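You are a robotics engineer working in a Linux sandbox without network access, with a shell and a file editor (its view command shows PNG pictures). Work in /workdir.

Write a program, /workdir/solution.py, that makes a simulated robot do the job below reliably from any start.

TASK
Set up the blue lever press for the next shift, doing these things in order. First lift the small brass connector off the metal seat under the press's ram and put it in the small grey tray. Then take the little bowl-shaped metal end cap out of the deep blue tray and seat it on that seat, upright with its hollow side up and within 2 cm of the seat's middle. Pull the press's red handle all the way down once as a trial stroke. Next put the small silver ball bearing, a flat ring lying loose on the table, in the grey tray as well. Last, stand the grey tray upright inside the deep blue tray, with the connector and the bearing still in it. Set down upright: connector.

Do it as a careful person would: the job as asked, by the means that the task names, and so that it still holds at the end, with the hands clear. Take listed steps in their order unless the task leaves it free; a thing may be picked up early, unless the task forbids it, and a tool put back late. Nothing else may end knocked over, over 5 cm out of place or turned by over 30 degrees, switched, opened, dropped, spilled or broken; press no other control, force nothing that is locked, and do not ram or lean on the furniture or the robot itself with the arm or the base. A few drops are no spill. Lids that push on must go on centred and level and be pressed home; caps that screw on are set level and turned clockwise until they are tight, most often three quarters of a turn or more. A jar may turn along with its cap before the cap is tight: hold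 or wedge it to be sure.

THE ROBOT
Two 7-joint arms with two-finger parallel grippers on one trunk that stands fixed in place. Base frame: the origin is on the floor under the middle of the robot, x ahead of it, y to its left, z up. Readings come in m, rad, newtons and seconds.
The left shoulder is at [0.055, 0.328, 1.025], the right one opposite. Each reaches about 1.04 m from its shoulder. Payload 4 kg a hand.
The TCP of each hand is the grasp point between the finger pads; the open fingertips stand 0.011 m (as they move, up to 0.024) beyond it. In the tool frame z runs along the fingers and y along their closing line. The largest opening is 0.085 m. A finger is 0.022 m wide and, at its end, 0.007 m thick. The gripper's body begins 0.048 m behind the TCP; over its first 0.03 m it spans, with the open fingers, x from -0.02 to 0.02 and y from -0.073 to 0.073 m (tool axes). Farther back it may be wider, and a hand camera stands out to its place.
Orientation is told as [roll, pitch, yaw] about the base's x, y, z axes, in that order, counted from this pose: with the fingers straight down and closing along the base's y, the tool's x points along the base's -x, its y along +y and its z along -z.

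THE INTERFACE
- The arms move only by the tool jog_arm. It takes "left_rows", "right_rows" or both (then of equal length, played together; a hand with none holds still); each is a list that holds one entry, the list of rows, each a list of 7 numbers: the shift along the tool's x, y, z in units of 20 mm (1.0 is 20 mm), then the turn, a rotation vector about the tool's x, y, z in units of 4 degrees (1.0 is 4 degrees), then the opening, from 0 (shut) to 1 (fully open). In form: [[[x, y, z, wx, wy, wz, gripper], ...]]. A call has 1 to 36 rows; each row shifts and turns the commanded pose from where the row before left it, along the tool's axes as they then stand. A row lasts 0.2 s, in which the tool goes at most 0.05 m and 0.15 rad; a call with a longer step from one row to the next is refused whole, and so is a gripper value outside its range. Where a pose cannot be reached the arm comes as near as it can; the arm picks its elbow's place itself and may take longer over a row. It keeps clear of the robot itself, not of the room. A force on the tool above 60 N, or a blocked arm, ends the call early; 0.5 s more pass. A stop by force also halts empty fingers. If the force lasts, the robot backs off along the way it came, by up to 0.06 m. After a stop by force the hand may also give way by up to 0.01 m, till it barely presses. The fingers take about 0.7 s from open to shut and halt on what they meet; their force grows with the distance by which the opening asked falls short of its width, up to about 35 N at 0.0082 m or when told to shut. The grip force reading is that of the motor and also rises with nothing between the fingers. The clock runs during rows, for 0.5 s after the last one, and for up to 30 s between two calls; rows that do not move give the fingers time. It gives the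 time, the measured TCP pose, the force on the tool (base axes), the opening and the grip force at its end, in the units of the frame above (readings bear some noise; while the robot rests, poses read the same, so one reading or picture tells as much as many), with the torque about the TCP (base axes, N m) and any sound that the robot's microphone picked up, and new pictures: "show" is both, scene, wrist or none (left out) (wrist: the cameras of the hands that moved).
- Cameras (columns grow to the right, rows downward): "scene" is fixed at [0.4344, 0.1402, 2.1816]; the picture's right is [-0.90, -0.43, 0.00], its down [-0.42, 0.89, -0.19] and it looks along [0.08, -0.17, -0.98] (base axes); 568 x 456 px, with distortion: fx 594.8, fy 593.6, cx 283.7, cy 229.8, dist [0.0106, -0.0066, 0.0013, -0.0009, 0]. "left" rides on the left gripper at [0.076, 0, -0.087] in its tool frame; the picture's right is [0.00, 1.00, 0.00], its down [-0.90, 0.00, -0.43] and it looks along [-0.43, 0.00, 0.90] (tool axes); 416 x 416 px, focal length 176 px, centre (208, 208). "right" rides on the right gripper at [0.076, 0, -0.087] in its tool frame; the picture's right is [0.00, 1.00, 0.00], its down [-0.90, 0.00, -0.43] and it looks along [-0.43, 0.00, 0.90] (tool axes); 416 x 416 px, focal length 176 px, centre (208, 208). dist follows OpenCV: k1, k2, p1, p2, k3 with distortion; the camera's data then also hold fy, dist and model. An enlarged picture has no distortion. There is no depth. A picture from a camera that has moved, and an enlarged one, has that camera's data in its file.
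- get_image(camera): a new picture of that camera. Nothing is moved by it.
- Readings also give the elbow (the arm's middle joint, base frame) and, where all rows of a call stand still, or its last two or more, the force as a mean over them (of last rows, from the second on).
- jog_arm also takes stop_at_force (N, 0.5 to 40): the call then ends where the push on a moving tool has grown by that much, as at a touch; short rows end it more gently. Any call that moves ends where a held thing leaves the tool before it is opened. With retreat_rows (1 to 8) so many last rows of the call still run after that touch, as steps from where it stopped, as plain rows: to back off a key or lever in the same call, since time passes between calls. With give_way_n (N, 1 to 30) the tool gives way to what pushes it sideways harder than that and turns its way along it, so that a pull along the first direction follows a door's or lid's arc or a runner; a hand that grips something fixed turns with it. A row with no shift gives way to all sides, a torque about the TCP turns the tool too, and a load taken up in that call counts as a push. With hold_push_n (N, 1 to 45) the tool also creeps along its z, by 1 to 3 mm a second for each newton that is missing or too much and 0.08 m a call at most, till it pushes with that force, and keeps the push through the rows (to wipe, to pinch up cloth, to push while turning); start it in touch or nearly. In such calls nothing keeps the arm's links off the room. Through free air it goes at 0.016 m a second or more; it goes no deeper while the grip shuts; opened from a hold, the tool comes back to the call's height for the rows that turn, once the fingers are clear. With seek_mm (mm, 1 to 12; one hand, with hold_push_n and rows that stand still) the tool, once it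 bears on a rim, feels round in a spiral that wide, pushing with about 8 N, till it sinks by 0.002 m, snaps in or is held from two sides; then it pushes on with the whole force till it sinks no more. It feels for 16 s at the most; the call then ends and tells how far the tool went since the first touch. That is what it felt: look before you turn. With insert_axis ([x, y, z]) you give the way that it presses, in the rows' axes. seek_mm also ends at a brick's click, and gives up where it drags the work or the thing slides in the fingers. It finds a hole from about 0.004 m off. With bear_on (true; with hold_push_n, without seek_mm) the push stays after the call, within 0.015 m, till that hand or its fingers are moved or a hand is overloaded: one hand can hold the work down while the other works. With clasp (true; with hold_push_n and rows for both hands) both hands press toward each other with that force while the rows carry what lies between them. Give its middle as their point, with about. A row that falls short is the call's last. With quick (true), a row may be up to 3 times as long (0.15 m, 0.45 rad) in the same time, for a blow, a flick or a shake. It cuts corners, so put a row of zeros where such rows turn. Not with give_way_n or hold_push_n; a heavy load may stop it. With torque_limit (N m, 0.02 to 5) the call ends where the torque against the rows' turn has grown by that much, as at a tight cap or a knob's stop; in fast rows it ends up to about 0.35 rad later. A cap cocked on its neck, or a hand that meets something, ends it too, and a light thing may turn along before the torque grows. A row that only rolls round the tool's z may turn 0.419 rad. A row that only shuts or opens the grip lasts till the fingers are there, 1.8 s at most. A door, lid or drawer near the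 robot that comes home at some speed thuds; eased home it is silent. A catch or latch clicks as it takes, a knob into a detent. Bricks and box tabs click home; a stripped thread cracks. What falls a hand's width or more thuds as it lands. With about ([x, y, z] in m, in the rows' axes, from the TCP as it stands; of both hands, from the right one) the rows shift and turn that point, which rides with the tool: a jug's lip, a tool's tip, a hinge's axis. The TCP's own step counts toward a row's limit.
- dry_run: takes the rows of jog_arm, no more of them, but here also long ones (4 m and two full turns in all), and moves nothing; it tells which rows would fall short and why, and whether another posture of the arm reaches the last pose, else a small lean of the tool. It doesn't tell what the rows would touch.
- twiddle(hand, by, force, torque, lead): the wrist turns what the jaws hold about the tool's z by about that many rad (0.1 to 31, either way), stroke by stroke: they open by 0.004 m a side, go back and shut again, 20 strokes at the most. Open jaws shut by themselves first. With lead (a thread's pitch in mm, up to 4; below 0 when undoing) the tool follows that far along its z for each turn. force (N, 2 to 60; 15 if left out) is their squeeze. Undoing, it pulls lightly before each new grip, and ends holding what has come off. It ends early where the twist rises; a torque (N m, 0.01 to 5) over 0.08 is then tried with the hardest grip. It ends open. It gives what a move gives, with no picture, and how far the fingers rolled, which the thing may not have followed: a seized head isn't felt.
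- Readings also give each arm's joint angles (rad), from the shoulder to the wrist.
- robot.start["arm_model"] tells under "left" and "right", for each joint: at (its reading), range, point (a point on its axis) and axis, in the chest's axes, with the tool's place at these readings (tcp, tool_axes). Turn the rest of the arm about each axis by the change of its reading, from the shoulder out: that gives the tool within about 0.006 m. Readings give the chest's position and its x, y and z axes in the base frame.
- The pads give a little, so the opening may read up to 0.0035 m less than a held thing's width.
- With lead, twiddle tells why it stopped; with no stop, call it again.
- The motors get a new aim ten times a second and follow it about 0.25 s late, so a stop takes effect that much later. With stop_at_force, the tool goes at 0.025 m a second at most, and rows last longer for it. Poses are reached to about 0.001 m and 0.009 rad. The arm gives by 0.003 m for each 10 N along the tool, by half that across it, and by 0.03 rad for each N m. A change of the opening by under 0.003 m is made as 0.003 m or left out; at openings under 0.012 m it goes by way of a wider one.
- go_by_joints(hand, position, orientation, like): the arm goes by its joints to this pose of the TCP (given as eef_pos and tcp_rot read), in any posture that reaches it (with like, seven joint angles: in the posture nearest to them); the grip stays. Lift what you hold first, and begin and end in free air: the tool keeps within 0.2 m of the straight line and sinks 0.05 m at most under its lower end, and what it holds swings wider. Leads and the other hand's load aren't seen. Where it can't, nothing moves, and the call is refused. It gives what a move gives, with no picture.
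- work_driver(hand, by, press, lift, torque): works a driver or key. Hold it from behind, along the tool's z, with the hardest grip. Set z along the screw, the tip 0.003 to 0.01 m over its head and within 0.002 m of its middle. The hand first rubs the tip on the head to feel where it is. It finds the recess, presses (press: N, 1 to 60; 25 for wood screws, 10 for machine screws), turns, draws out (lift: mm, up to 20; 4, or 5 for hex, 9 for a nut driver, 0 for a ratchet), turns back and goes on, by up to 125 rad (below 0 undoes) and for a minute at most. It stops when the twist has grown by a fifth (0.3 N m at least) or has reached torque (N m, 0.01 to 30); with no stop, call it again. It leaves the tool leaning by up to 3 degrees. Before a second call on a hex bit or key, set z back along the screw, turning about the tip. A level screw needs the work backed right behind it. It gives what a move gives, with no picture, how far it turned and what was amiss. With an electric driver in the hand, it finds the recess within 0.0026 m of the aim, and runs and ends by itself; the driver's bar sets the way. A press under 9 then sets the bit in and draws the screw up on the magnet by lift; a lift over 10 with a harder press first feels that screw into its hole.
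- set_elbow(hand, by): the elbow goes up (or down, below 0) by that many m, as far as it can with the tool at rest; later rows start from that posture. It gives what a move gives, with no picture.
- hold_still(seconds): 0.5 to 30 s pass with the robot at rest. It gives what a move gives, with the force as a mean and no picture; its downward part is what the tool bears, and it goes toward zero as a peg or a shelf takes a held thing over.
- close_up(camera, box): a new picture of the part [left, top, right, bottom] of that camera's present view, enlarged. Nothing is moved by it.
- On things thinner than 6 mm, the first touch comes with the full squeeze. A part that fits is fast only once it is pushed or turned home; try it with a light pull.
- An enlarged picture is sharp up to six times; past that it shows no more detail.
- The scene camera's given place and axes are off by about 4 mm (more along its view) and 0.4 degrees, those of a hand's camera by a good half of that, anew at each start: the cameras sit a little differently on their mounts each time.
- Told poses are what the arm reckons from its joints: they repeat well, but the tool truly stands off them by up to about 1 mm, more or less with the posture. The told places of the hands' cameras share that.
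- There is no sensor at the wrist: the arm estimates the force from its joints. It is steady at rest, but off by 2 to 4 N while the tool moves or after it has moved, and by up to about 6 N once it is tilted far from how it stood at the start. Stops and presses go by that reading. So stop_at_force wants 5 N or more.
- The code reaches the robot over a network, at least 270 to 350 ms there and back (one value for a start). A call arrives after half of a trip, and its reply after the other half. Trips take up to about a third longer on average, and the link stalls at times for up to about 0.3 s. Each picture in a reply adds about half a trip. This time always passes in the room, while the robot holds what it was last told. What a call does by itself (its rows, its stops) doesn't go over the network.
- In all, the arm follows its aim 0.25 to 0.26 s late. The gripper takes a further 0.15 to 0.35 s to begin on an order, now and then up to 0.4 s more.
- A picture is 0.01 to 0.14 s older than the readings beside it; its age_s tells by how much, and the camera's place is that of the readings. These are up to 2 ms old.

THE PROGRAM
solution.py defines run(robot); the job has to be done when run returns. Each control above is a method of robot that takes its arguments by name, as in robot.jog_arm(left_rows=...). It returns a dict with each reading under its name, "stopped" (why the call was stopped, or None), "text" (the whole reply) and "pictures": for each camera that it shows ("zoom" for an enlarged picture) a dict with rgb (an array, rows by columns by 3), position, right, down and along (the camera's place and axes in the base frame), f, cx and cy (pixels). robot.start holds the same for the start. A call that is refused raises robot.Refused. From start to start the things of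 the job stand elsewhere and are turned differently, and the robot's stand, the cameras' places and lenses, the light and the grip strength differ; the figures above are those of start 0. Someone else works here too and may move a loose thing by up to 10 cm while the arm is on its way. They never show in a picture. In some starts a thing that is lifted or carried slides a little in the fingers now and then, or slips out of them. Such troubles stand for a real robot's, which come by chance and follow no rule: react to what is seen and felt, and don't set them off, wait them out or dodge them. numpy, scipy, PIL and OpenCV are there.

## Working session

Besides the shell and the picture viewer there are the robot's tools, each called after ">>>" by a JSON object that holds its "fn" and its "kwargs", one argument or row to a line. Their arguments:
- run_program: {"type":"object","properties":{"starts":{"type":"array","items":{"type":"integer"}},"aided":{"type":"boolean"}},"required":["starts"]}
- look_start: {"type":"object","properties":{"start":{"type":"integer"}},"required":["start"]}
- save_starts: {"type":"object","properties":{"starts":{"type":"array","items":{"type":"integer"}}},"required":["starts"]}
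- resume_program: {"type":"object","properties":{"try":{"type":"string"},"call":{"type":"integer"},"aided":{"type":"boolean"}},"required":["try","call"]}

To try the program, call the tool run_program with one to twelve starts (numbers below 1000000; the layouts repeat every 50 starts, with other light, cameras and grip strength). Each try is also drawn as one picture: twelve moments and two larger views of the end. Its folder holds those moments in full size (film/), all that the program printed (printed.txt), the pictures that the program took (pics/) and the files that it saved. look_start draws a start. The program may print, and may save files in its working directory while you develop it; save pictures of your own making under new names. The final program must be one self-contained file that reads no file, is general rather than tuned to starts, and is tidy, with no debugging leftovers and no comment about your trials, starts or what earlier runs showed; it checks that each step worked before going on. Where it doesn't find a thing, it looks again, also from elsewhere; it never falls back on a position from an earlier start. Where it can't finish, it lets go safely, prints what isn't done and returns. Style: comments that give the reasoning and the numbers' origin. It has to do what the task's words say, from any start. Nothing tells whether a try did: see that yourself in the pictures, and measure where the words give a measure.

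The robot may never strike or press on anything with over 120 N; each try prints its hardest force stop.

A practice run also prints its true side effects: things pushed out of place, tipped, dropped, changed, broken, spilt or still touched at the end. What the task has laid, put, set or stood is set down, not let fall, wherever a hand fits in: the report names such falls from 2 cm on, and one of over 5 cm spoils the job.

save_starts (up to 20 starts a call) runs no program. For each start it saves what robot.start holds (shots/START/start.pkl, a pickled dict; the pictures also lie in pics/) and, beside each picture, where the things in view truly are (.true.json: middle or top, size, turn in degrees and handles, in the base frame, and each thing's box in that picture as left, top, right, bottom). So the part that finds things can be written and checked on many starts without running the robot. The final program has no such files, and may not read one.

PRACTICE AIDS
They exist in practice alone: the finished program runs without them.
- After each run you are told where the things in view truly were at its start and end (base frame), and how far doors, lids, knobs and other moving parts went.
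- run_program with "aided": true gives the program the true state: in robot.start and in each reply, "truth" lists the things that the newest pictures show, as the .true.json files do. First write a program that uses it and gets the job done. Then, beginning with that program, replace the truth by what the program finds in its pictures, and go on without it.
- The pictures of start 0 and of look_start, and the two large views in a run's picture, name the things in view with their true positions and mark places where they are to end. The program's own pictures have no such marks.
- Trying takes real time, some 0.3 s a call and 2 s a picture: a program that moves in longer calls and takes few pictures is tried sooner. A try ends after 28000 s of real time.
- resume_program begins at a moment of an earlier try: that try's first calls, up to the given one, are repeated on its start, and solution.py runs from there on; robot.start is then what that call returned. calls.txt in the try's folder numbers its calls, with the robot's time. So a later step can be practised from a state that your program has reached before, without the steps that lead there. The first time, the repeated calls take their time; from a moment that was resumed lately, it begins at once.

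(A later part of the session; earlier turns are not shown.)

View /workdir/m.png

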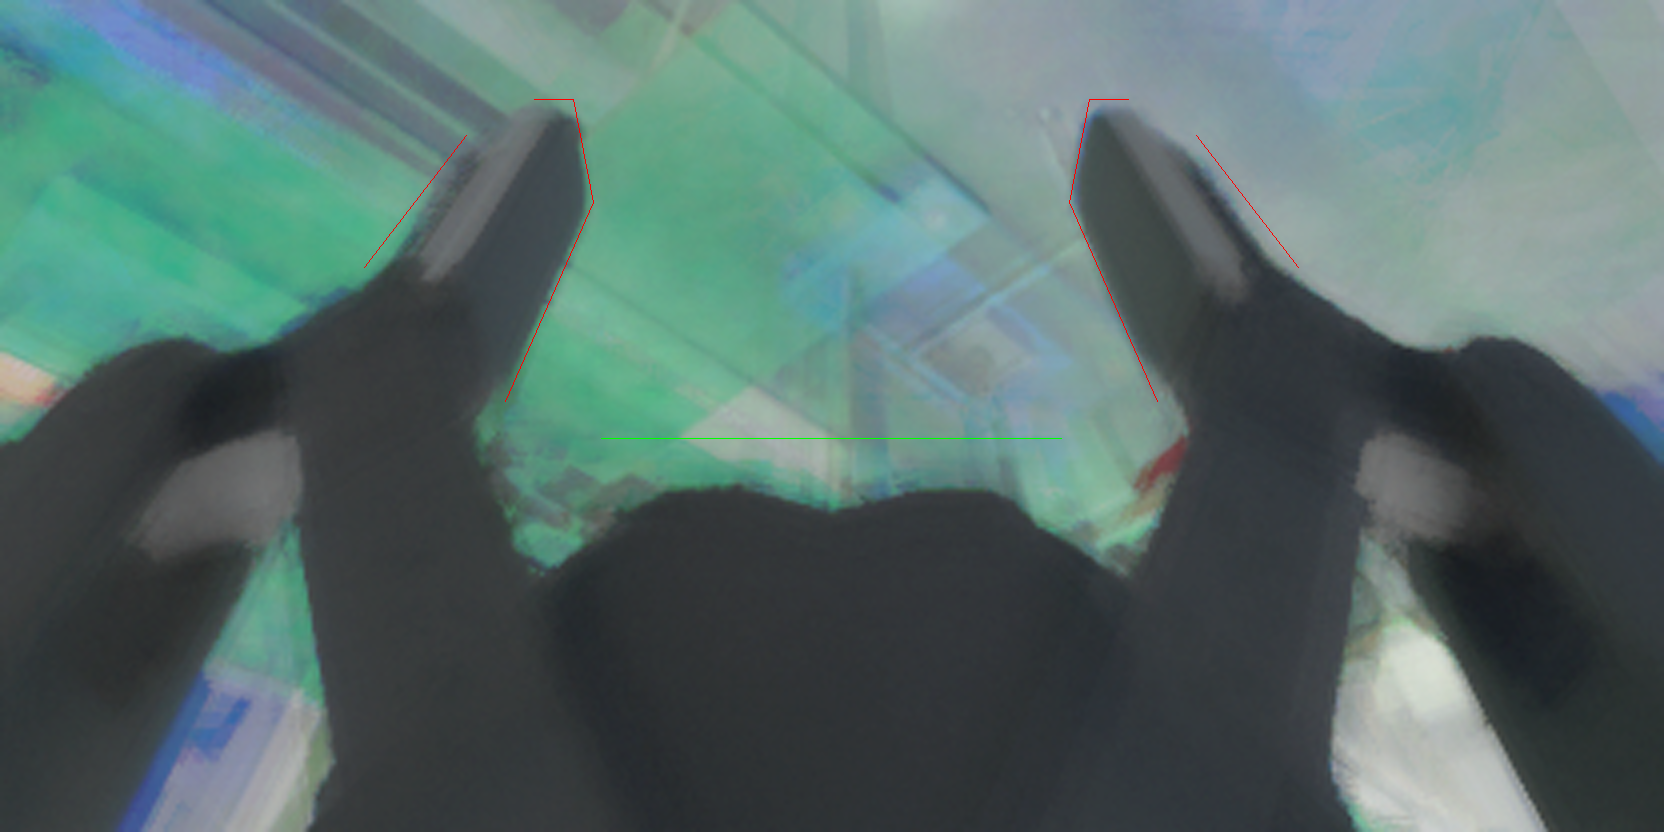

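```bash
cd /workdir/dev && ls -la && cat p1_core.py
```

```text
total 96
drwxr-xr-x 2 agent agent  4096 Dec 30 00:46 .
drwxr-xr-x 7 agent agent  4096 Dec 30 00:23 ..
-rw-r--r-- 1 agent agent  2441 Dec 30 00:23 base0.py
-rw-r--r-- 1 agent agent  1592 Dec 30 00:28 grid.py
-rw-r--r-- 1 agent agent  2423 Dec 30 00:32 kin0.py
-rw-r--r-- 1 agent agent   691 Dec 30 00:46 load.py
-rw-r--r-- 1 agent agent   296 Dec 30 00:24 mont.py
-rw-r--r-- 1 agent agent 16792 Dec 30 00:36 p1_core.py
-rw-r--r-- 1 agent agent  7189 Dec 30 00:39 p2_rig.py
-rw-r--r-- 1 agent agent 12556 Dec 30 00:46 p3_vision.py
-rw-r--r-- 1 agent agent   970 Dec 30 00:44 t_col.py
-rw-r--r-- 1 agent agent  1085 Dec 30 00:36 t_kin.py
-rw-r--r-- 1 agent agent   919 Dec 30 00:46 t_scene.py
-rw-r--r-- 1 agent agent   575 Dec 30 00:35 truth.py
-rw-r--r-- 1 agent agent  2798 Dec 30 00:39 x1.py
-rw-r--r-- 1 agent agent  1695 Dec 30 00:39 x_util.py
import itertools

import cv2
import numpy as np
from scipy.spatial.transform import Rotation

# ---------------------------------------------------------------------------
# Sizes (m), measured on enlarged pictures of the equipment.  A place on the
# table is (x, y, yaw).  The press's own axes start at the seat's middle, with
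# x running from the press's front to its back and y to the left.
# ---------------------------------------------------------------------------
TABLE_Z = 0.750
TABLE_SPAN = np.array([[-0.55, -0.35], [0.22, 0.42]])   # in the press's axes
PLATE_Z, PLATE_HALF = 0.790, (0.090, 0.150)             # the press's base plate
SEAT_Z, SEAT_HALF, POCKET_HALF, SEAT_RIM = 0.810, 0.034, 0.026, 0.005
RAM_Z, RAM_RADIUS = 0.897, 0.011
BEAM_LOW, BEAM_HIGH = np.array([-0.035, -0.150, 1.080]), np.array([0.065, 0.150, 1.130])
PIVOT = np.array([0.050, -0.040, 1.160])                # the lever's, axis along y
LEVER_REST, LEVER_SWEEP = np.radians(25.6), np.radians(80.0)   # from upright
HANDLE_FROM, HANDLE_TO, HANDLE_RADIUS = 0.232, 0.322, 0.015    # along the lever

TRAY_HALF = {"blue": np.array([0.130, 0.095]), "grey": np.array([0.085, 0.065])}
TRAY_HEIGHT = {"blue": 0.110, "grey": 0.045}
TRAY_RIM, TRAY_FLOOR = 0.017, 0.007

# Round parts, as (radius, from height, to height) of each cylinder.
PART_SHAPE = {
    "connector": [(0.0115, 0.0, 0.010), (0.0055, 0.010, 0.036)],
    "cap": [(0.0235, 0.0, 0.003), (0.018, 0.003, 0.016)],
    "bearing": [(0.011, 0.0, 0.007)],
}

UP = np.array([0.0, 0.0, 1.0])
TOOL_DOWN = np.diag([-1.0, 1.0, -1.0])   # the tool's axes at zero roll, pitch and yaw
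MAX_OPENING = 0.085


class Setback(Exception):
    """A step did not go as planned; the caller looks again and tries anew."""


# ---------------------------------------------------------------------------
# Poses are 4 x 4 matrices, singly or stacked.
# ---------------------------------------------------------------------------
def unit(v):
    v = np.asarray(v, float)
    return v / np.linalg.norm(v, axis=-1, keepdims=True)


def wrap(angle, period=2 * np.pi):
    return (angle + period / 2) % period - period / 2


def turn(rotvec):
    rotvec = np.asarray(rotvec, float)
    return Rotation.from_rotvec(rotvec.reshape(-1, 3)).as_matrix().reshape(rotvec.shape + (3,))


def rotvec_of(R):
    return Rotation.from_matrix(R.reshape(-1, 3, 3)).as_rotvec().reshape(R.shape[:-1])


def pose(R=np.eye(3), p=np.zeros(3)):
    R, p = np.asarray(R, float), np.asarray(p, float)
    T = np.zeros(np.broadcast_shapes(R.shape[:-2], p.shape[:-1]) + (4, 4))
    T[..., :3, :3], T[..., :3, 3], T[..., 3, 3] = R, p, 1.0
    return T


def standing(place, z=0.0):
    """The pose of an upright thing at (x, y, yaw) with its foot at height z."""
    place = np.asarray(place, float)
    return pose(turn(place[..., 2:3] * UP), place * [1, 1, 0] + z * UP)


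def place_of(T):
    return np.array([T[0, 3], T[1, 3], np.arctan2(T[1, 0], T[0, 0])])


def apply(T, points):
    return np.asarray(points, float) @ np.swapaxes(T[..., :3, :3], -1, -2) + (
        T[..., None, :3, 3] if np.ndim(points) > 1 else T[..., :3, 3])


def shifted(T, by):
    return pose(T[..., :3, :3], T[..., :3, 3] + by)


def leaning(heading, lean, camera_up):
    """Tool axes with a level closing line and fingers that point down and toward a heading."""
    R = turn(heading * UP) @ turn([0.0, -lean, 0.0]) @ TOOL_DOWN
    return R @ np.diag([-1.0, -1.0, 1.0]) if camera_up else R


def between(A, B, step=0.02, angle=0.1):
    """Even poses on the straight way from A (left out) to B."""
    spin = rotvec_of(B[:3, :3] @ A[:3, :3].T)
    shift = B[:3, 3] - A[:3, 3]
    n = int(np.ceil(max(np.linalg.norm(shift) / step, np.linalg.norm(spin) / angle, 1e-6)))
    s = np.arange(1, n + 1)[:, None] / n
    return pose(turn(s * spin) @ A[:3, :3], A[:3, 3] + s * shift)


def through(corners, step=0.02, angle=0.1):
    legs = [between(A, B, step, angle) for A, B in zip(corners[:-1], corners[1:])]
    return np.concatenate([corners[0][None]] + legs)


def polyline(corners, spacing):
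    corners = np.asarray(corners, float)
    legs = [np.linspace(a, b, int(np.linalg.norm(b - a) / spacing) + 1, endpoint=False)
            for a, b in zip(corners[:-1], corners[1:])]
    return np.concatenate(legs + [corners[-1:]])


def rectangle(half, z):
    return np.array([[sx * half[0], sy * half[1], z]
                     for sx, sy in ((1, 1), (-1, 1), (-1, -1), (1, -1), (1, 1))])


def circle(radius, z, n):
    a = (np.arange(n) + 0.5) * 2 * np.pi / n
    return np.stack([radius * np.cos(a), radius * np.sin(a), np.full(n, z)], -1)


def box_corners(low, high):
    return np.array(list(itertools.product(*zip(low, high))))


def box_edges(low, high, spacing):
    corners = box_corners(low, high)
    return np.concatenate([polyline([a, b], spacing) for a, b in itertools.combinations(corners, 2)
                           if np.count_nonzero(a != b) == 1])


def grid(*axes):
    return np.stack(np.meshgrid(*axes, indexing="ij"), -1).reshape(-1, len(axes))


# ---------------------------------------------------------------------------
# The arm's kinematics.  Predicting the joints lets a grip be chosen so that
# the whole carry stays clear of joint limits and of the furniture.
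# ---------------------------------------------------------------------------
class Arm:
    def __init__(self, model, chest):
        self.at = np.array(model["at"])
        self.limits = np.array(model["range"])
        self.points = apply(chest, model["point"])
        self.axes = unit(model["axis"]) @ chest[:3, :3].T
        self.tool = chest @ pose(Rotation.from_matrix(np.array(model["tool_axes"]).T).as_matrix(),
                                 model["tcp"])
        cross = np.cross(np.eye(3), self.axes[:, None])
        self.cross, self.cross2 = cross, cross @ cross
        # With all joints at zero the arm stands straight up, and its axes alternate z, y, z ...
        straight, points, axes = (a[0] for a in self.forward(np.zeros((1, 7))))
        self.straight = straight[:3, :3]
        self.signs = np.sign(axes[:, 1] + axes[:, 2])
        self.shoulder = points[1]
        self.upper, self.fore = points[3, 2] - points[1, 2], points[5, 2] - points[3, 2]
        self.hand = straight[2, 3] - points[5, 2]

    def forward(self, q):
        """Tool poses, and each joint's point and axis, for rows of joint angles."""
        R, t = np.eye(3)[None], np.zeros((1, 3))
        points, axes = np.empty((2, len(q), 7, 3))
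        for i in range(7):
            points[:, i], axes[:, i] = R @ self.points[i] + t, R @ self.axes[i]
            a = (q[:, i] - self.at[i])[:, None, None]
            R = R @ (np.eye(3) + np.sin(a) * self.cross[i] + (1 - np.cos(a)) * self.cross2[i])
            t = points[:, i] - R @ self.points[i]
        return pose(R, t) @ self.tool, points, axes

    def solve(self, q, T, rounds=3):
        """Least joint motion to the pose T, which is also how jog_arm moves the elbow."""
        for _ in range(rounds):
            now, points, axes = self.forward(q)
            spin = 0.5 * np.cross(now[:, :3, :3], T[..., :3, :3], axis=-2).sum(-1)
            miss = np.concatenate([T[..., :3, 3] - now[:, :3, 3], spin], -1)
            J = np.concatenate([np.cross(axes, now[:, None, :3, 3] - points), axes], -1)
            pull = np.linalg.solve(np.swapaxes(J, 1, 2) @ J + 1e-5 * np.eye(6), miss[..., None])
            q = q + np.clip((J @ pull)[..., 0], -0.4, 0.4)
        return q, np.linalg.norm(miss, axis=-1)

    def stretch(self, T):
        """How far the wrist is from the shoulder, as a share of the straight arm."""
        wrist = T[..., :3, 3] - self.hand * T[..., :3, 2]
        return np.linalg.norm(wrist - self.shoulder, axis=-1) / (self.upper + self.fore)

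    def postures(self, T):
        """Joint angles that reach T: elbow up or to a side, shoulder and wrist either way."""
        line = T[:3, 3] - self.hand * T[:3, 2] - self.shoulder
        span = np.linalg.norm(line)
        bend = (span ** 2 - self.upper ** 2 - self.fore ** 2) / (2 * self.upper * self.fore)
        if abs(bend) >= 1:
            return np.zeros((0, 7))
        bend, along = np.arccos(bend), line / span
        rise = np.arcsin(self.fore * np.sin(bend) / span)
        out = turn(np.radians(np.arange(-75, 76, 15))[:, None] * along) @ unit(UP - along[2] * along)
        z = np.cos(rise) * along + np.sin(rise) * out
        x = np.sin(rise) * along - np.cos(rise) * out
        upper = np.stack([x, np.cross(z, x), z], -1)
        wrist = np.swapaxes(upper @ turn([0, bend, 0]), 1, 2) @ T[:3, :3] @ self.straight.T

        def both_ways(R):
            a = np.stack([np.arctan2(R[:, 1, 2], R[:, 0, 2]), np.arccos(np.clip(R[:, 2, 2], -1, 1)),
                          np.arctan2(R[:, 2, 1], -R[:, 2, 0])], -1)
            return a, wrap(a * [1, -1, 1] + [np.pi, 0, np.pi])

        q = np.concatenate([np.column_stack([a, np.full(len(a), bend), b])
                            for a in both_ways(upper) for b in both_ways(wrist)])
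        q, miss = self.solve(q * self.signs, T, 5)
        return q[(miss < 1e-3) & (self.slack(q) > 0)]

    def slack(self, q):
        return np.minimum(q - self.limits[:, 0], self.limits[:, 1] - q).min(-1)

    def track(self, q, path):
        """Joint angles (posture, step, joint) along a path, and which postures keep up with it."""
        steps, good = [], np.ones(len(q), bool)
        for T in path:
            q, miss = self.solve(q, T)
            steps.append(q)
            good &= miss < 2e-3
        return np.stack(steps, 1), good

    def balls(self, q):
        """Centres of balls of LINK_RADIUS that cover the upper arm and the forearm."""
        points = self.forward(q)[1]
        s = np.linspace(0, 1, 6)[:, None]
        return np.concatenate([points[:, None, 1] * (1 - s) + points[:, None, 3] * s,
                               points[:, None, 3] * (1 - s[1:]) + points[:, None, 5] * s[1:]], 1)


LINK_RADIUS = 0.055


# ---------------------------------------------------------------------------
# The hand's shape in tool axes, measured on pictures from the other hand.
# ---------------------------------------------------------------------------
PAD_HALF, PAD_THICK, PAD_LONG = 0.011, 0.0065, 0.0375


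def tip_reach(width):
    """How far the fingertips stand beyond the TCP; they swing forward as they shut."""
    return float(np.interp(width, [0.0, 0.020, 0.035, 0.050, 0.070, 0.085],
                           [0.0242, 0.0243, 0.0233, 0.0213, 0.0165, 0.011]))


def finger_outlines(width):
    """(y, z) corners and half width in x of one finger's pad, back, outer and inner link."""
    y, z = width / 2, tip_reach(width)
    knuckle = (0.063 + 0.12 * width, -0.068 - 0.29 * width)
    return [
        ([(y, z - PAD_LONG), (y, z), (y + PAD_THICK, z), (y + PAD_THICK, z - 0.007)], PAD_HALF),
        ([(y + PAD_THICK, z - 0.007), (y + 0.013, z - 0.010), (y + 0.013, z - 0.040)], PAD_HALF),
        ([(y, z - 0.040), (y + 0.013, z - 0.040), (y + 0.032, z - 0.046), knuckle, (0.042, -0.095)], 0.014),
        ([(y + 0.003, z - 0.045), (0.008, -0.078), (0.022, -0.085), (y + 0.016, z - 0.050)], 0.020),
    ]


def finger_points(outline, half, spacing):
    line = polyline(outline, spacing)
    return [np.column_stack([np.full(len(line), x), side * line[:, 0], line[:, 1]])
            for side in (-1, 1) for x in (-half, half)]


PALM = ([-0.018, -0.030, -0.100], [0.018, 0.030, -0.048])
HAND_BODY = np.concatenate([
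    box_edges(*PALM, 0.012),
    box_edges([-0.055, -0.016, -0.122], [-0.030, 0.016, -0.085], 0.006),    # box opposite the camera
    apply(pose(turn([0, np.radians(-25.5), 0]), [0.083, 0, -0.099]),        # camera
          box_edges([-0.012, -0.016, -0.013], [0.012, 0.016, 0.013], 0.006)),
    polyline([[0.037, 0, -0.123], [0.072, 0, -0.107]], 0.006),              # its bracket
    box_edges([0.035, -0.045, -0.168], [0.081, 0.045, -0.143], 0.010),      # housing on the wrist
    circle(0.039, -0.102, 28),
])
WRIST_BALLS = np.array([[0, 0, z, 0.040] for z in np.arange(-0.135, -0.27, -0.015)] + [[0, 0, -0.31, 0.060]])


def hand_cloud(width):
    """Points on the fingers, which may come near a floor, and balls on all the rest."""
    parts = [np.concatenate(finger_points(*o, 0.006)) for o in finger_outlines(width)]
    rest = np.concatenate(parts[2:] + [HAND_BODY])
    return np.concatenate(parts[:2]), np.concatenate([np.column_stack([rest, np.zeros(len(rest))]), WRIST_BALLS])


def thing_cloud(name):
    if name in TRAY_HALF:
        return np.concatenate([polyline(rectangle(TRAY_HALF[name], z), 0.01) for z in (0, TRAY_HEIGHT[name])])
    return np.concatenate([circle(r, z, 12) for r, *heights in PART_SHAPE[name] for z in heights])


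# ---------------------------------------------------------------------------
# Where everything stands, and how near a hand or an arm comes to it.
# ---------------------------------------------------------------------------
def box_distance(points, low, high):
    d = np.maximum(np.float32(low) - points, points - np.float32(high))
    x, y, z = d[..., 0], d[..., 1], d[..., 2]
    outside = np.sqrt(np.maximum(x, 0) ** 2 + np.maximum(y, 0) ** 2 + np.maximum(z, 0) ** 2)
    return outside + np.minimum(np.maximum(np.maximum(x, y), z), 0)


def rod_distance(points, a, b, radius):
    d, line = points - np.float32(a), np.float32(np.subtract(b, a))
    d = d - np.clip(d @ line / (line @ line), 0, 1)[..., None] * line
    return np.sqrt(np.einsum("...i,...i", d, d)) - radius


def lever_point(angle, reach):
    return PIVOT + reach * np.array([-np.sin(angle), 0.0, np.cos(angle)])


class Bench:
    """The press's pose and each loose thing's (origin at the middle of its foot)."""

    def __init__(self, press, things=()):
        self.press, self.things = press, dict(things)

    def without(self, *names):
        return Bench(self.press, {n: T for n, T in self.things.items() if n not in names})

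    def having(self, name, T):
        return Bench(self.press, {**self.things, name: T})

    def on_table(self, points, margin=0.0):
        local = apply(np.linalg.inv(self.press), points)[..., :2]
        return np.all((local > TABLE_SPAN[0] + margin) & (local < TABLE_SPAN[1] - margin), -1)

    def distance(self, points, floors=True, lever=True):
        """From each point to the nearest solid; floors are the table, the seat and the trays' bottoms."""
        def local(T):
            return (points - np.float32(T[:3, 3])) @ np.float32(T[:3, :3])

        points = np.float32(points)
        p = local(self.press)
        mirrored = np.stack([p[..., 0], np.abs(p[..., 1]), p[..., 2]], -1)
        found = [
            box_distance(p, (-PLATE_HALF[0], -PLATE_HALF[1], 0), (*PLATE_HALF, PLATE_Z)),
            box_distance(p, BEAM_LOW, BEAM_HIGH + 0.012 * UP),                 # with its nuts
            box_distance(p, (-0.012, -0.057, 1.1), (0.075, 0.027, 1.215)),     # head and ram's top
            rod_distance(mirrored, (0.015, 0.12, PLATE_Z), (0.015, 0.12, 1.1), 0.013),
            rod_distance(p, (0, 0, RAM_Z + RAM_RADIUS / 2), (0, 0, 1.1), RAM_RADIUS),
            TABLE_SPAN[1, 0] - p[..., 0],                                      # conveyor and its posts
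        ]
        if lever:
            found.append(rod_distance(p, PIVOT, lever_point(LEVER_REST, HANDLE_TO), HANDLE_RADIUS))
        if floors:
            found.append(p[..., 2] - TABLE_Z - TRAY_FLOOR)
            found.append(box_distance(p, (-SEAT_HALF, -SEAT_HALF, 0), (SEAT_HALF, SEAT_HALF, SEAT_Z + SEAT_RIM)))
        for name, T in self.things.items():
            p = local(T)
            if name in TRAY_HALF:
                half = TRAY_HALF[name]
                inside = np.minimum(half[0] - np.abs(p[..., 0]), half[1] - np.abs(p[..., 1])) - TRAY_RIM
                outer = box_distance(p, (*-half, -1), (*half, TRAY_HEIGHT[name]))
                found.append(np.where(inside > 0, np.hypot(inside, np.maximum(outer, 0)), outer))
            else:
                r, top = PART_SHAPE[name][0][0], PART_SHAPE[name][-1][2]
                found.append(box_distance(p, (-r, -r, 0), (r, r, top)))
        return np.min(found, 0)

    def room(self, poses, width, load=None, lever=True):
        """The least gap at each tool pose; load holds points of a carried thing in tool axes."""
        fingers, rest = hand_cloud(width)
        if load is not None:
            fingers = np.concatenate([fingers, load])
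        gaps = []
        for part in np.array_split(poses, len(poses) // 64 + 1):
            gaps.append(np.minimum(self.distance(apply(part, fingers), False, lever).min(-1),
                                   (self.distance(apply(part, rest[:, :3]), True, lever) - rest[:, 3]).min(-1)))
        return np.concatenate(gaps)
```

```bash
cd /workdir/dev && cat p2_rig.py p3_vision.py
```

```text
# ---------------------------------------------------------------------------
# Moving the robot.
# ---------------------------------------------------------------------------
HANDS = ("left", "right")
JOINT_SLACK = 0.10    # rad kept from every limit, so that the arm follows the predicted path
SWING_ROOM = 0.035    # gap kept during free swings, whose path is known least well


class Rig:
    def __init__(self, robot):
        self.robot, self.state = robot, robot.start
        chest = pose(np.array(self.state["chest axes"]).T, self.state["chest position"])
        self.arms = {h: Arm(self.state["arm_model"][h], chest) for h in HANDS}
        self.asked = {h: MAX_OPENING for h in HANDS}
        self.random = np.random.default_rng(0)

    def tool(self, hand):
        R = Rotation.from_euler("xyz", self.state[hand + "_tcp_rot"]).as_matrix() @ TOOL_DOWN
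        return pose(R, self.state[hand + "_eef_pos"])

    def joints(self, hand):
        return np.array(self.state[hand + "_joint angles"])

    def opening(self, hand):
        return self.state[hand + "_opening"]

    def force(self, hand):
        return np.array(self.state[hand + "_contact_force"])

    def rows(self, hand, poses):
        rows, last = [], self.tool(hand)
        for T in poses:
            step = np.linalg.inv(last) @ T
            rows.append([*map(float, step[:3, 3] / 0.02),
                         *map(float, np.degrees(rotvec_of(step[:3, :3])) / 4), self.asked[hand] / MAX_OPENING])
            last = T
        return rows

    def play(self, hand, poses, **options):
        """Runs through the poses, one a row.  Returns why it was stopped, or None."""
        for first in range(0, len(poses), 36):
            rows = self.rows(hand, poses[first:first + 36])
            self.state = self.robot.jog_arm(**{hand + "_rows": [rows]}, **options)
            if self.state["stopped"]:
                return self.state["stopped"]
        return None

    def move(self, hand, *corners, step=0.02, angle=0.08, **options):
        return self.play(hand, through([self.tool(hand), *corners], step, angle)[1:], **options)

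    def grip(self, hand, width):
        self.asked[hand] = float(np.clip(width, 0.0, MAX_OPENING))
        self.play(hand, [self.tool(hand)])
        return self.opening(hand)

    def body(self, hand, q):
        """Centres of balls that cover an arm with its hand, and their radii."""
        arm = self.arms[hand]
        ends = np.array([[0, 0, -0.03, 0.08], [0.03, 0, -0.12, 0.08], [0, 0, -0.21, 0.05]])
        balls = arm.balls(q)
        return (np.concatenate([balls, apply(arm.forward(q)[0], ends[:, :3])], 1),
                np.concatenate([np.full(balls.shape[1], LINK_RADIUS), ends[:, 3]]))

    def arm_room(self, hand, q, bench, other=None, lever=True):
        """For rows of joint angles: the gap from the arm to the bench and to the rest of the robot."""
        centres, radii = self.body(hand, q)
        links = centres[:, 2:-3]
        gaps = [bench.distance(links, lever=lever).min(-1) - LINK_RADIUS,
                1.80 - centres[..., 2].max(-1),                                    # lamps, scene camera
                (rod_distance(centres, (-0.05, 0, 0), (-0.05, 0, 2.5), 0.035) - radii).min(-1)]   # mast
        for arm in self.arms.values():                                            # the arms' own posts
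            gaps.append((rod_distance(centres[:, -5:], arm.shoulder - UP, arm.shoulder, 0.055) - radii[-5:]).min(-1))
        twin = HANDS[1 - HANDS.index(hand)]
        theirs, their_radii = self.body(twin, (self.joints(twin) if other is None else other)[None])
        apart = np.linalg.norm(centres[:, :, None] - theirs[0], axis=-1) - radii[:, None] - their_radii
        return np.min(gaps + [apart.min((1, 2))], 0)

    def swing_room(self, hand, q, bench):
        tool_room = bench.room(self.arms[hand].forward(q)[0], max(self.asked[hand], self.opening(hand)))
        return np.minimum(tool_room, self.arm_room(hand, q, bench))

    def route(self, hand, goal, bench):
        """Joint angles to pass through on a clear way to goal, the shortest that is found."""
        arm, start = self.arms[hand], self.joints(hand)
        ends = self.swing_room(hand, np.array([start, goal]), bench)

        def clear(a, b):
            q = np.linspace(a, b, int(np.abs(b - a).max() / 0.05) + 2)
            # Near the two ends the gap may be as small as it is there, but has to open up.
            need = np.minimum(SWING_ROOM, np.minimum(ends[0] + 0.05 * np.abs(q - start).max(1),
                                                     ends[1] + 0.05 * np.abs(q - goal).max(1)) - 0.004)
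            return all(np.all(self.swing_room(hand, q[k], bench) >= need[k])
                       for k in (slice(None, None, 6), slice(None)))

        def raised(q, by):
            q = q[None]
            for T in between(arm.forward(q)[0][0], shifted(arm.forward(q)[0][0], by)):
                nearer, miss = arm.solve(q, T)
                if miss[0] > 2e-3 or arm.slack(nearer)[0] < 0.03:
                    break
                q = nearer
            return q[0]

        def drawn_in(q):
            return raised(q, 0.15 * UP + 0.10 * unit((arm.shoulder - arm.forward(q[None])[0][0, :3, 3]) * [1, 1, 0]))

        if clear(start, goal):
            return [goal]
        firsts = [[]] + [[q] for q in [drawn_in(start)] if clear(start, q)]
        lasts = [[]] + [[q] for q in [drawn_in(goal)] if clear(q, goal)]
        middles = (start + goal) / 2 + self.random.normal(size=(400, 7)) * np.linspace(0.2, 1.3, 400)[:, None]
        middles = middles[arm.slack(middles) > JOINT_SLACK]
        middles = middles[self.swing_room(hand, middles, bench) > 2 * SWING_ROOM]
        for middle in [[]] + [[q] for q in middles]:
            for first, last in itertools.product(firsts, lasts):
                inner = [(first or [start])[0], *middle, (last or [goal])[0]]
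                if all(clear(a, b) for a, b in zip(inner[:-1], inner[1:])):
                    return first + middle + last + [goal]
        raise Setback(f"no clear way for the {hand} arm")

    def swing(self, hand, goal, bench):
        """Goes to these joint angles, in legs short enough for go_by_joints to take them as they are."""
        arm = self.arms[hand]
        for corner in self.route(hand, goal, bench):
            start = self.joints(hand)
            legs = int(np.ceil(np.abs(corner - start).max() / 1.0 + 1e-9))
            for q in np.linspace(start, corner, legs + 1)[1:]:
                T = arm.forward(q[None])[0][0]
                angles = Rotation.from_matrix(T[:3, :3] @ TOOL_DOWN).as_euler("xyz")
                try:
                    self.state = self.robot.go_by_joints(hand=hand, position=T[:3, 3].tolist(),
                                                         orientation=angles.tolist(), like=q.tolist())
                except self.robot.Refused as why:
                    raise Setback(f"the {hand} arm refused a swing: {why}")
                if self.state["stopped"] or np.abs(self.joints(hand) - q).max() > 0.25:
                    raise Setback(f"the {hand} arm did not swing as planned: {self.state['stopped']}")


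# ---------------------------------------------------------------------------
# Seeing.  Every thing has a known shape, so it is found by sliding its edges
# over a picture until the contrast across them is greatest.
# ---------------------------------------------------------------------------
def ramp(x, zero, one):
    return np.clip((x - zero) / (one - zero), 0.0, 1.0)


def colour_layer(rgb, name):
    """How much each pixel looks like a material; ratios are used, since the light varies."""
    if name == "rgb":
        return np.log(rgb + 25.0)
    r, g, b = rgb[..., 0], rgb[..., 1], rgb[..., 2]
    top = rgb.max(-1) + 15.0
    if name in ("blue", "press"):
        # Green lies 0.2 to 0.35 of the way from red to blue on the tray, 0.5 to 0.65 on the press.
        light = ramp((g - r) / np.maximum(b - r, 10.0), 0.36, 0.50)
        blue = ramp((b - r) / top, 0.15, 0.45) * ramp((b - g) / top, 0.03, 0.16)
        return blue * (light if name == "press" else 1 - light)
    if name == "grey":
        return ramp((rgb.max(-1) - rgb.min(-1)) / top, 0.50, 0.05)
    if name == "red":
        return np.clip((r - np.maximum(g, b)) / top, -0.15, 0.3) / 0.3
    if name == "brass":
        # Its sides mirror the green mat and look olive, but it never has much blue.
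        return ramp((np.minimum(r, g + 20) - b) / top, -0.05, 0.22)
    return -np.log(top)   # "dark"


class View:
    def __init__(self, picture, shift=0.0):
        self.rgb = np.asarray(picture["rgb"], np.float32)
        self.origin = np.array(picture["position"]) + shift
        self.axes = Rotation.from_matrix([picture[k] for k in ("right", "down", "along")]).as_matrix()
        self.focal = np.array([picture["f"], picture.get("fy", picture["f"])])
        self.centre = np.array([picture["cx"], picture["cy"]]) - 0.5   # to array indices
        self.dist = picture.get("dist")
        self.open = np.ones(self.rgb.shape[:2], np.uint8)   # 0 where something stands in the way
        self.layers = {}

    def pixels(self, points):
        p = (points - self.origin) @ self.axes.T
        xy = p[..., :2] / np.maximum(p[..., 2:], 0.01)
        if self.dist is not None:
            k1, k2, p1, p2, k3 = self.dist
            r2 = np.minimum((xy ** 2).sum(-1, keepdims=True), 2.0)
            xy = xy * (1 + r2 * (k1 + r2 * (k2 + r2 * k3)) + 2 * xy @ [[p2], [p1]]) + r2 * [p2, p1]
        return np.clip(xy * self.focal + self.centre, -1e4, 1e4)

    def scale(self, point):
        """Pixels a metre at this point."""
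        return self.focal[0] / max((point - self.origin) @ self.axes[2], 0.01)

    def on_level(self, pixel, z):
        ray = np.append((np.asarray(pixel) - self.centre) / self.focal, 1.0) @ self.axes
        return self.origin + ray * (z - self.origin[2]) / ray[2]

    def hide(self, points, margin=0.0):
        """Masks out the convex body that has these corners."""
        points = points[(points - self.origin) @ self.axes[2] > 0.01]
        if len(points) >= 3:
            hull = cv2.convexHull(np.int32(self.pixels(points)))
            cv2.fillConvexPoly(self.open, hull, 0)
            cv2.polylines(self.open, [hull], True, 0, int(min(200, 2 * margin * self.scale(points.mean(0)))) + 1)

    def layer(self, name, blur):
        blur = round(2 * np.log2(max(blur, 0.5)))
        if (name, blur) not in self.layers:
            if name not in self.layers:
                self.layers[name] = colour_layer(cv2.GaussianBlur(self.rgb, (0, 0), 0.6), name)
            self.layers[name, blur] = cv2.GaussianBlur(self.layers[name], (0, 0), 2 ** (blur / 2))
        return self.layers[name, blur]

    def read(self, image, points):
        """An image's values at rows of points; zero outside the picture."""
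        at = np.float32(self.pixels(points))
        return np.concatenate([cv2.remap(image, part, None, cv2.INTER_LINEAR)
                               for part in np.array_split(at, len(at) // 30000 + 1)])

    def contrast(self, edges, poses, width):
        """At each pose: the mean contrast across the edges (about 0 to 1), and the share in view.

        edges is a list of (layer, full contrast, points, outward directions) in the thing's axes.
        A material has to lie inside its edge; an "rgb" edge counts whichever side is brighter.
        """
        total, seen, count = 0.0, 0.0, 0
        blur = 0.6 * width * self.scale(apply(poses[0], edges[0][2].mean(0)))
        for name, full, at, out in edges:
            inner, outer = apply(poses, at - width * out), apply(poses, at + width * out)
            step = self.read(self.layer(name, blur), inner) - self.read(self.layer(name, blur), outer)
            if name == "rgb":
                step = np.abs(step).mean(-1)
            visible = self.read(self.open, inner) & self.read(self.open, outer)
            total = total + (visible * step / (np.abs(step) + full)).sum(-1)
            seen, count = seen + visible.sum(-1), count + len(at)
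        # A few edges that happen to be in view must not make a good score by themselves.
        return total / np.maximum(seen, 0.45 * count), seen / count


def line_edge(corners, spacing):
    """Points on a level outline that runs anticlockwise, and the directions out of it."""
    line = polyline(corners, spacing)
    return (line[1:] + line[:-1]) / 2, unit(np.cross(np.diff(line, axis=0), UP))


def ring_edge(radius, z, n=32):
    return circle(radius, z, n), circle(1.0, 0.0, n)


def silhouette(view, T, bodies, spacing):
    """The outline of a union of convex bodies at pose T, as this view sees it."""
    eye = apply(np.linalg.inv(T), view.origin)
    facing = unit(np.concatenate(bodies).mean(0) - eye)
    across = np.linalg.svd(facing[None])[2][1:]

    def flat(points):
        return np.float32(1000 * (points - eye) @ across.T / ((points - eye) @ facing)[:, None])

    hulls = [body[cv2.convexHull(flat(body), returnPoints=False)[:, 0]] for body in bodies]
    at, out = [], []
    for hull in hulls:
        line = polyline([*hull, hull[0]], spacing)
        middle = (line[1:] + line[:-1]) / 2
        normal = unit(np.cross(np.diff(line, axis=0), middle - eye))
        normal *= np.sign(((middle - hull.mean(0)) * normal).sum(-1, keepdims=True))
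        bare = np.array([all(cv2.pointPolygonTest(flat(other), p.tolist(), False) < 0
                             for other in hulls if other is not hull)
                         for p in flat(middle + 0.3 * spacing * normal)])
        at.append(middle[bare])
        out.append(normal[bare])
    return np.concatenate(at), np.concatenate(out)


PRESS_BODIES = [box_corners((-PLATE_HALF[0], -PLATE_HALF[1], TABLE_Z), (*PLATE_HALF, PLATE_Z)),
                box_corners(BEAM_LOW, BEAM_HIGH),
                box_corners((0.030, -0.025, BEAM_HIGH[2]), (0.070, 0.025, 1.185))]
HANDLE_BODY = apply(pose(turn([0, -LEVER_REST, 0]), PIVOT),
                    np.concatenate([circle(HANDLE_RADIUS, z, 12) for z in (HANDLE_FROM, HANDLE_TO)]))


def tray_body(name):
    return box_corners((*-TRAY_HALF[name], 0.003), (*TRAY_HALF[name], TRAY_HEIGHT[name]))


def edges_of(name, view, T):
    """The edges by which a thing at about the pose T is known."""
    if name == "press":
        return [("press", 0.3, *silhouette(view, T, PRESS_BODIES, 0.015)),
                ("red", 0.3, *silhouette(view, T, [HANDLE_BODY], 0.015))]
    if name == "handle":
        return [("red", 0.3, *silhouette(view, T, [HANDLE_BODY], 0.006))]
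    if name == "seat":
        # The rim's top mirrors the ceiling and is grey; its sides mirror the blue plate.
        outer, inner = (line_edge(rectangle([h, h], SEAT_Z + SEAT_RIM), 0.004) for h in (SEAT_HALF, POCKET_HALF))
        return [("grey", 0.3, *outer), ("rgb", 0.2, *outer), ("rgb", 0.2, *inner)]
    if name in TRAY_HALF:
        half, top = TRAY_HALF[name], TRAY_HEIGHT[name]
        return [(name, 0.15, *silhouette(view, T, [tray_body(name)], half[1] / 7)),
                ("rgb", 0.15, *line_edge(rectangle(half, top), half[1] / 4)),
                ("rgb", 0.15, *line_edge(rectangle(half - TRAY_RIM, top), half[1] / 4))]
    if name == "cap":
        return [("rgb", 0.25, *ring_edge(r, z)) for r, z in ((0.018, 0.016), (0.013, 0.016), (0.0237, 0.003))]
    if name == "bearing":
        seal, bore = ring_edge(0.0088, 0.007, 16), ring_edge(0.0056, 0.007, 16)
        return [("red", 0.2, *seal), ("red", 0.2, bore[0], -bore[1]), ("rgb", 0.3, *ring_edge(0.011, 0.007, 16))]
    bodies = [np.concatenate([circle(r, z, 12) for z in heights]) for r, *heights in PART_SHAPE[name]]
    return [("brass", 0.3, *silhouette(view, T, bodies, 0.003))]


# For each thing: the width of the first, coarse search step, and the arm on which a turn acts (0: round).
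SEARCH = {"press": (0.012, 0.15), "handle": (0.004, 0.0), "seat": (0.002, 0.0), "blue": (0.008, 0.13),
          "grey": (0.006, 0.085), "cap": (0.002, 0.0), "bearing": (0.0015, 0.0), "connector": (0.002, 0.0)}


def nudged(T, steps):
    """T shifted on the level and turned about its own foot by rows of (dx, dy, dyaw)."""
    return pose(turn(steps[:, 2:3] * UP) @ T[:3, :3], T[:3, 3] + steps * [1, 1, 0])


def polish(view, name, T, width):
    """Climbs from T to the best fit with ever finer steps; gives the pose, its score and share in view."""
    arm = SEARCH[name][1]
    near = np.arange(-2, 3) / 2
    steps = grid(near, near, near / arm if arm else [0.0])
    finest = max(1.2 / view.scale(T[:3, 3]), SEARCH[name][0] / 5)
    while True:
        edges = edges_of(name, view, T)
        for stride in (width, width / 2) if width > finest else (width, width / 2, width / 4):
            poses = nudged(T, steps * stride)
            score, seen = view.contrast(edges, poses, width)
            T = poses[score.argmax()]
        if width <= finest:
            return T, score.max(), seen[score.argmax()]
        width = max(width / 2, finest)


def search(view, name, spots, z, yaws=(0.0,), tries=4):
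    """The best fit of an upright thing, starting from any of these spots and turns."""
    if not len(spots):
        return None, 0.0, 0.0
    width = max(SEARCH[name][0], 1.0 / view.scale(np.append(spots.mean(0), z)))
    poses, scores = [], []
    for yaw in yaws:
        turned = standing(np.column_stack([spots, np.full(len(spots), yaw)]), z)
        edges = edges_of(name, view, standing([*spots.mean(0), yaw], z))
        poses.append(turned)
        scores += [view.contrast(edges, part, width)[0] for part in np.array_split(turned, len(turned) // 5000 + 1)]
    poses, scores, fits = np.concatenate(poses), np.concatenate(scores), []
    for _ in range(tries):
        T = poses[scores.argmax()]
        fits.append(polish(view, name, T, width))
        # The next try starts from a different hill.
        scores[(np.linalg.norm(poses[:, :3, 3] - T[:3, 3], axis=1) < 2.5 * width)
               & (np.abs(poses[:, :3, 0] @ T[:3, 0]) > 0.95)] = -1
    return max(fits, key=lambda fit: fit[1])


def disc(centre, radius, step):
    line = np.arange(-int(radius / step), int(radius / step) + 1) * step
    offsets = grid(line, line)
    return np.asarray(centre)[:2] + offsets[np.linalg.norm(offsets, axis=1) <= radius]


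def find_press(view):
    """The press is the largest light blue patch; it faces the robot to within a right angle."""
    count, labels, stats, centres = cv2.connectedComponentsWithStats(np.uint8(view.layer("press", 3) > 0.4))
    fits = [(None, 0.0, 0.0)]
    for i in 1 + np.argsort(-stats[1:, cv2.CC_STAT_AREA])[:2]:
        guess = view.on_level(centres[i], (PLATE_Z + BEAM_HIGH[2]) / 2)
        yaws = np.arctan2(guess[1], guess[0]) + np.radians(np.arange(-90, 91, 6))
        fits.append(search(view, "press", disc(guess, 0.15, 0.015), 0.0, yaws))
    return max(fits, key=lambda fit: fit[1])


def find_thing(view, name, spots, z):
    """Searches only those spots where the thing's colour shows."""
    layer, size, least = {"blue": ("blue", 0.04, 0.45), "grey": ("grey", 0.025, 0.55), "cap": ("grey", 0.010, 0.5),
                          "bearing": ("red", 0.004, -0.1), "connector": ("brass", 0.004, 0.3)}[name]
    height = TRAY_HEIGHT[name] if name in TRAY_HALF else 0.008
    points = np.column_stack([spots, np.full(len(spots), z + height)])
    shows = view.read(view.layer(layer, size * view.scale(points.mean(0))), points[:, None])[:, 0] > least
    inside = np.all((view.pixels(points) > 0) & (view.pixels(points) < view.open.shape[::-1]), -1)
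    yaws = np.radians(np.arange(0, 180, 6)) if name in TRAY_HALF else (0.0,)
    return search(view, name, spots[shows & inside], z, yaws)
```

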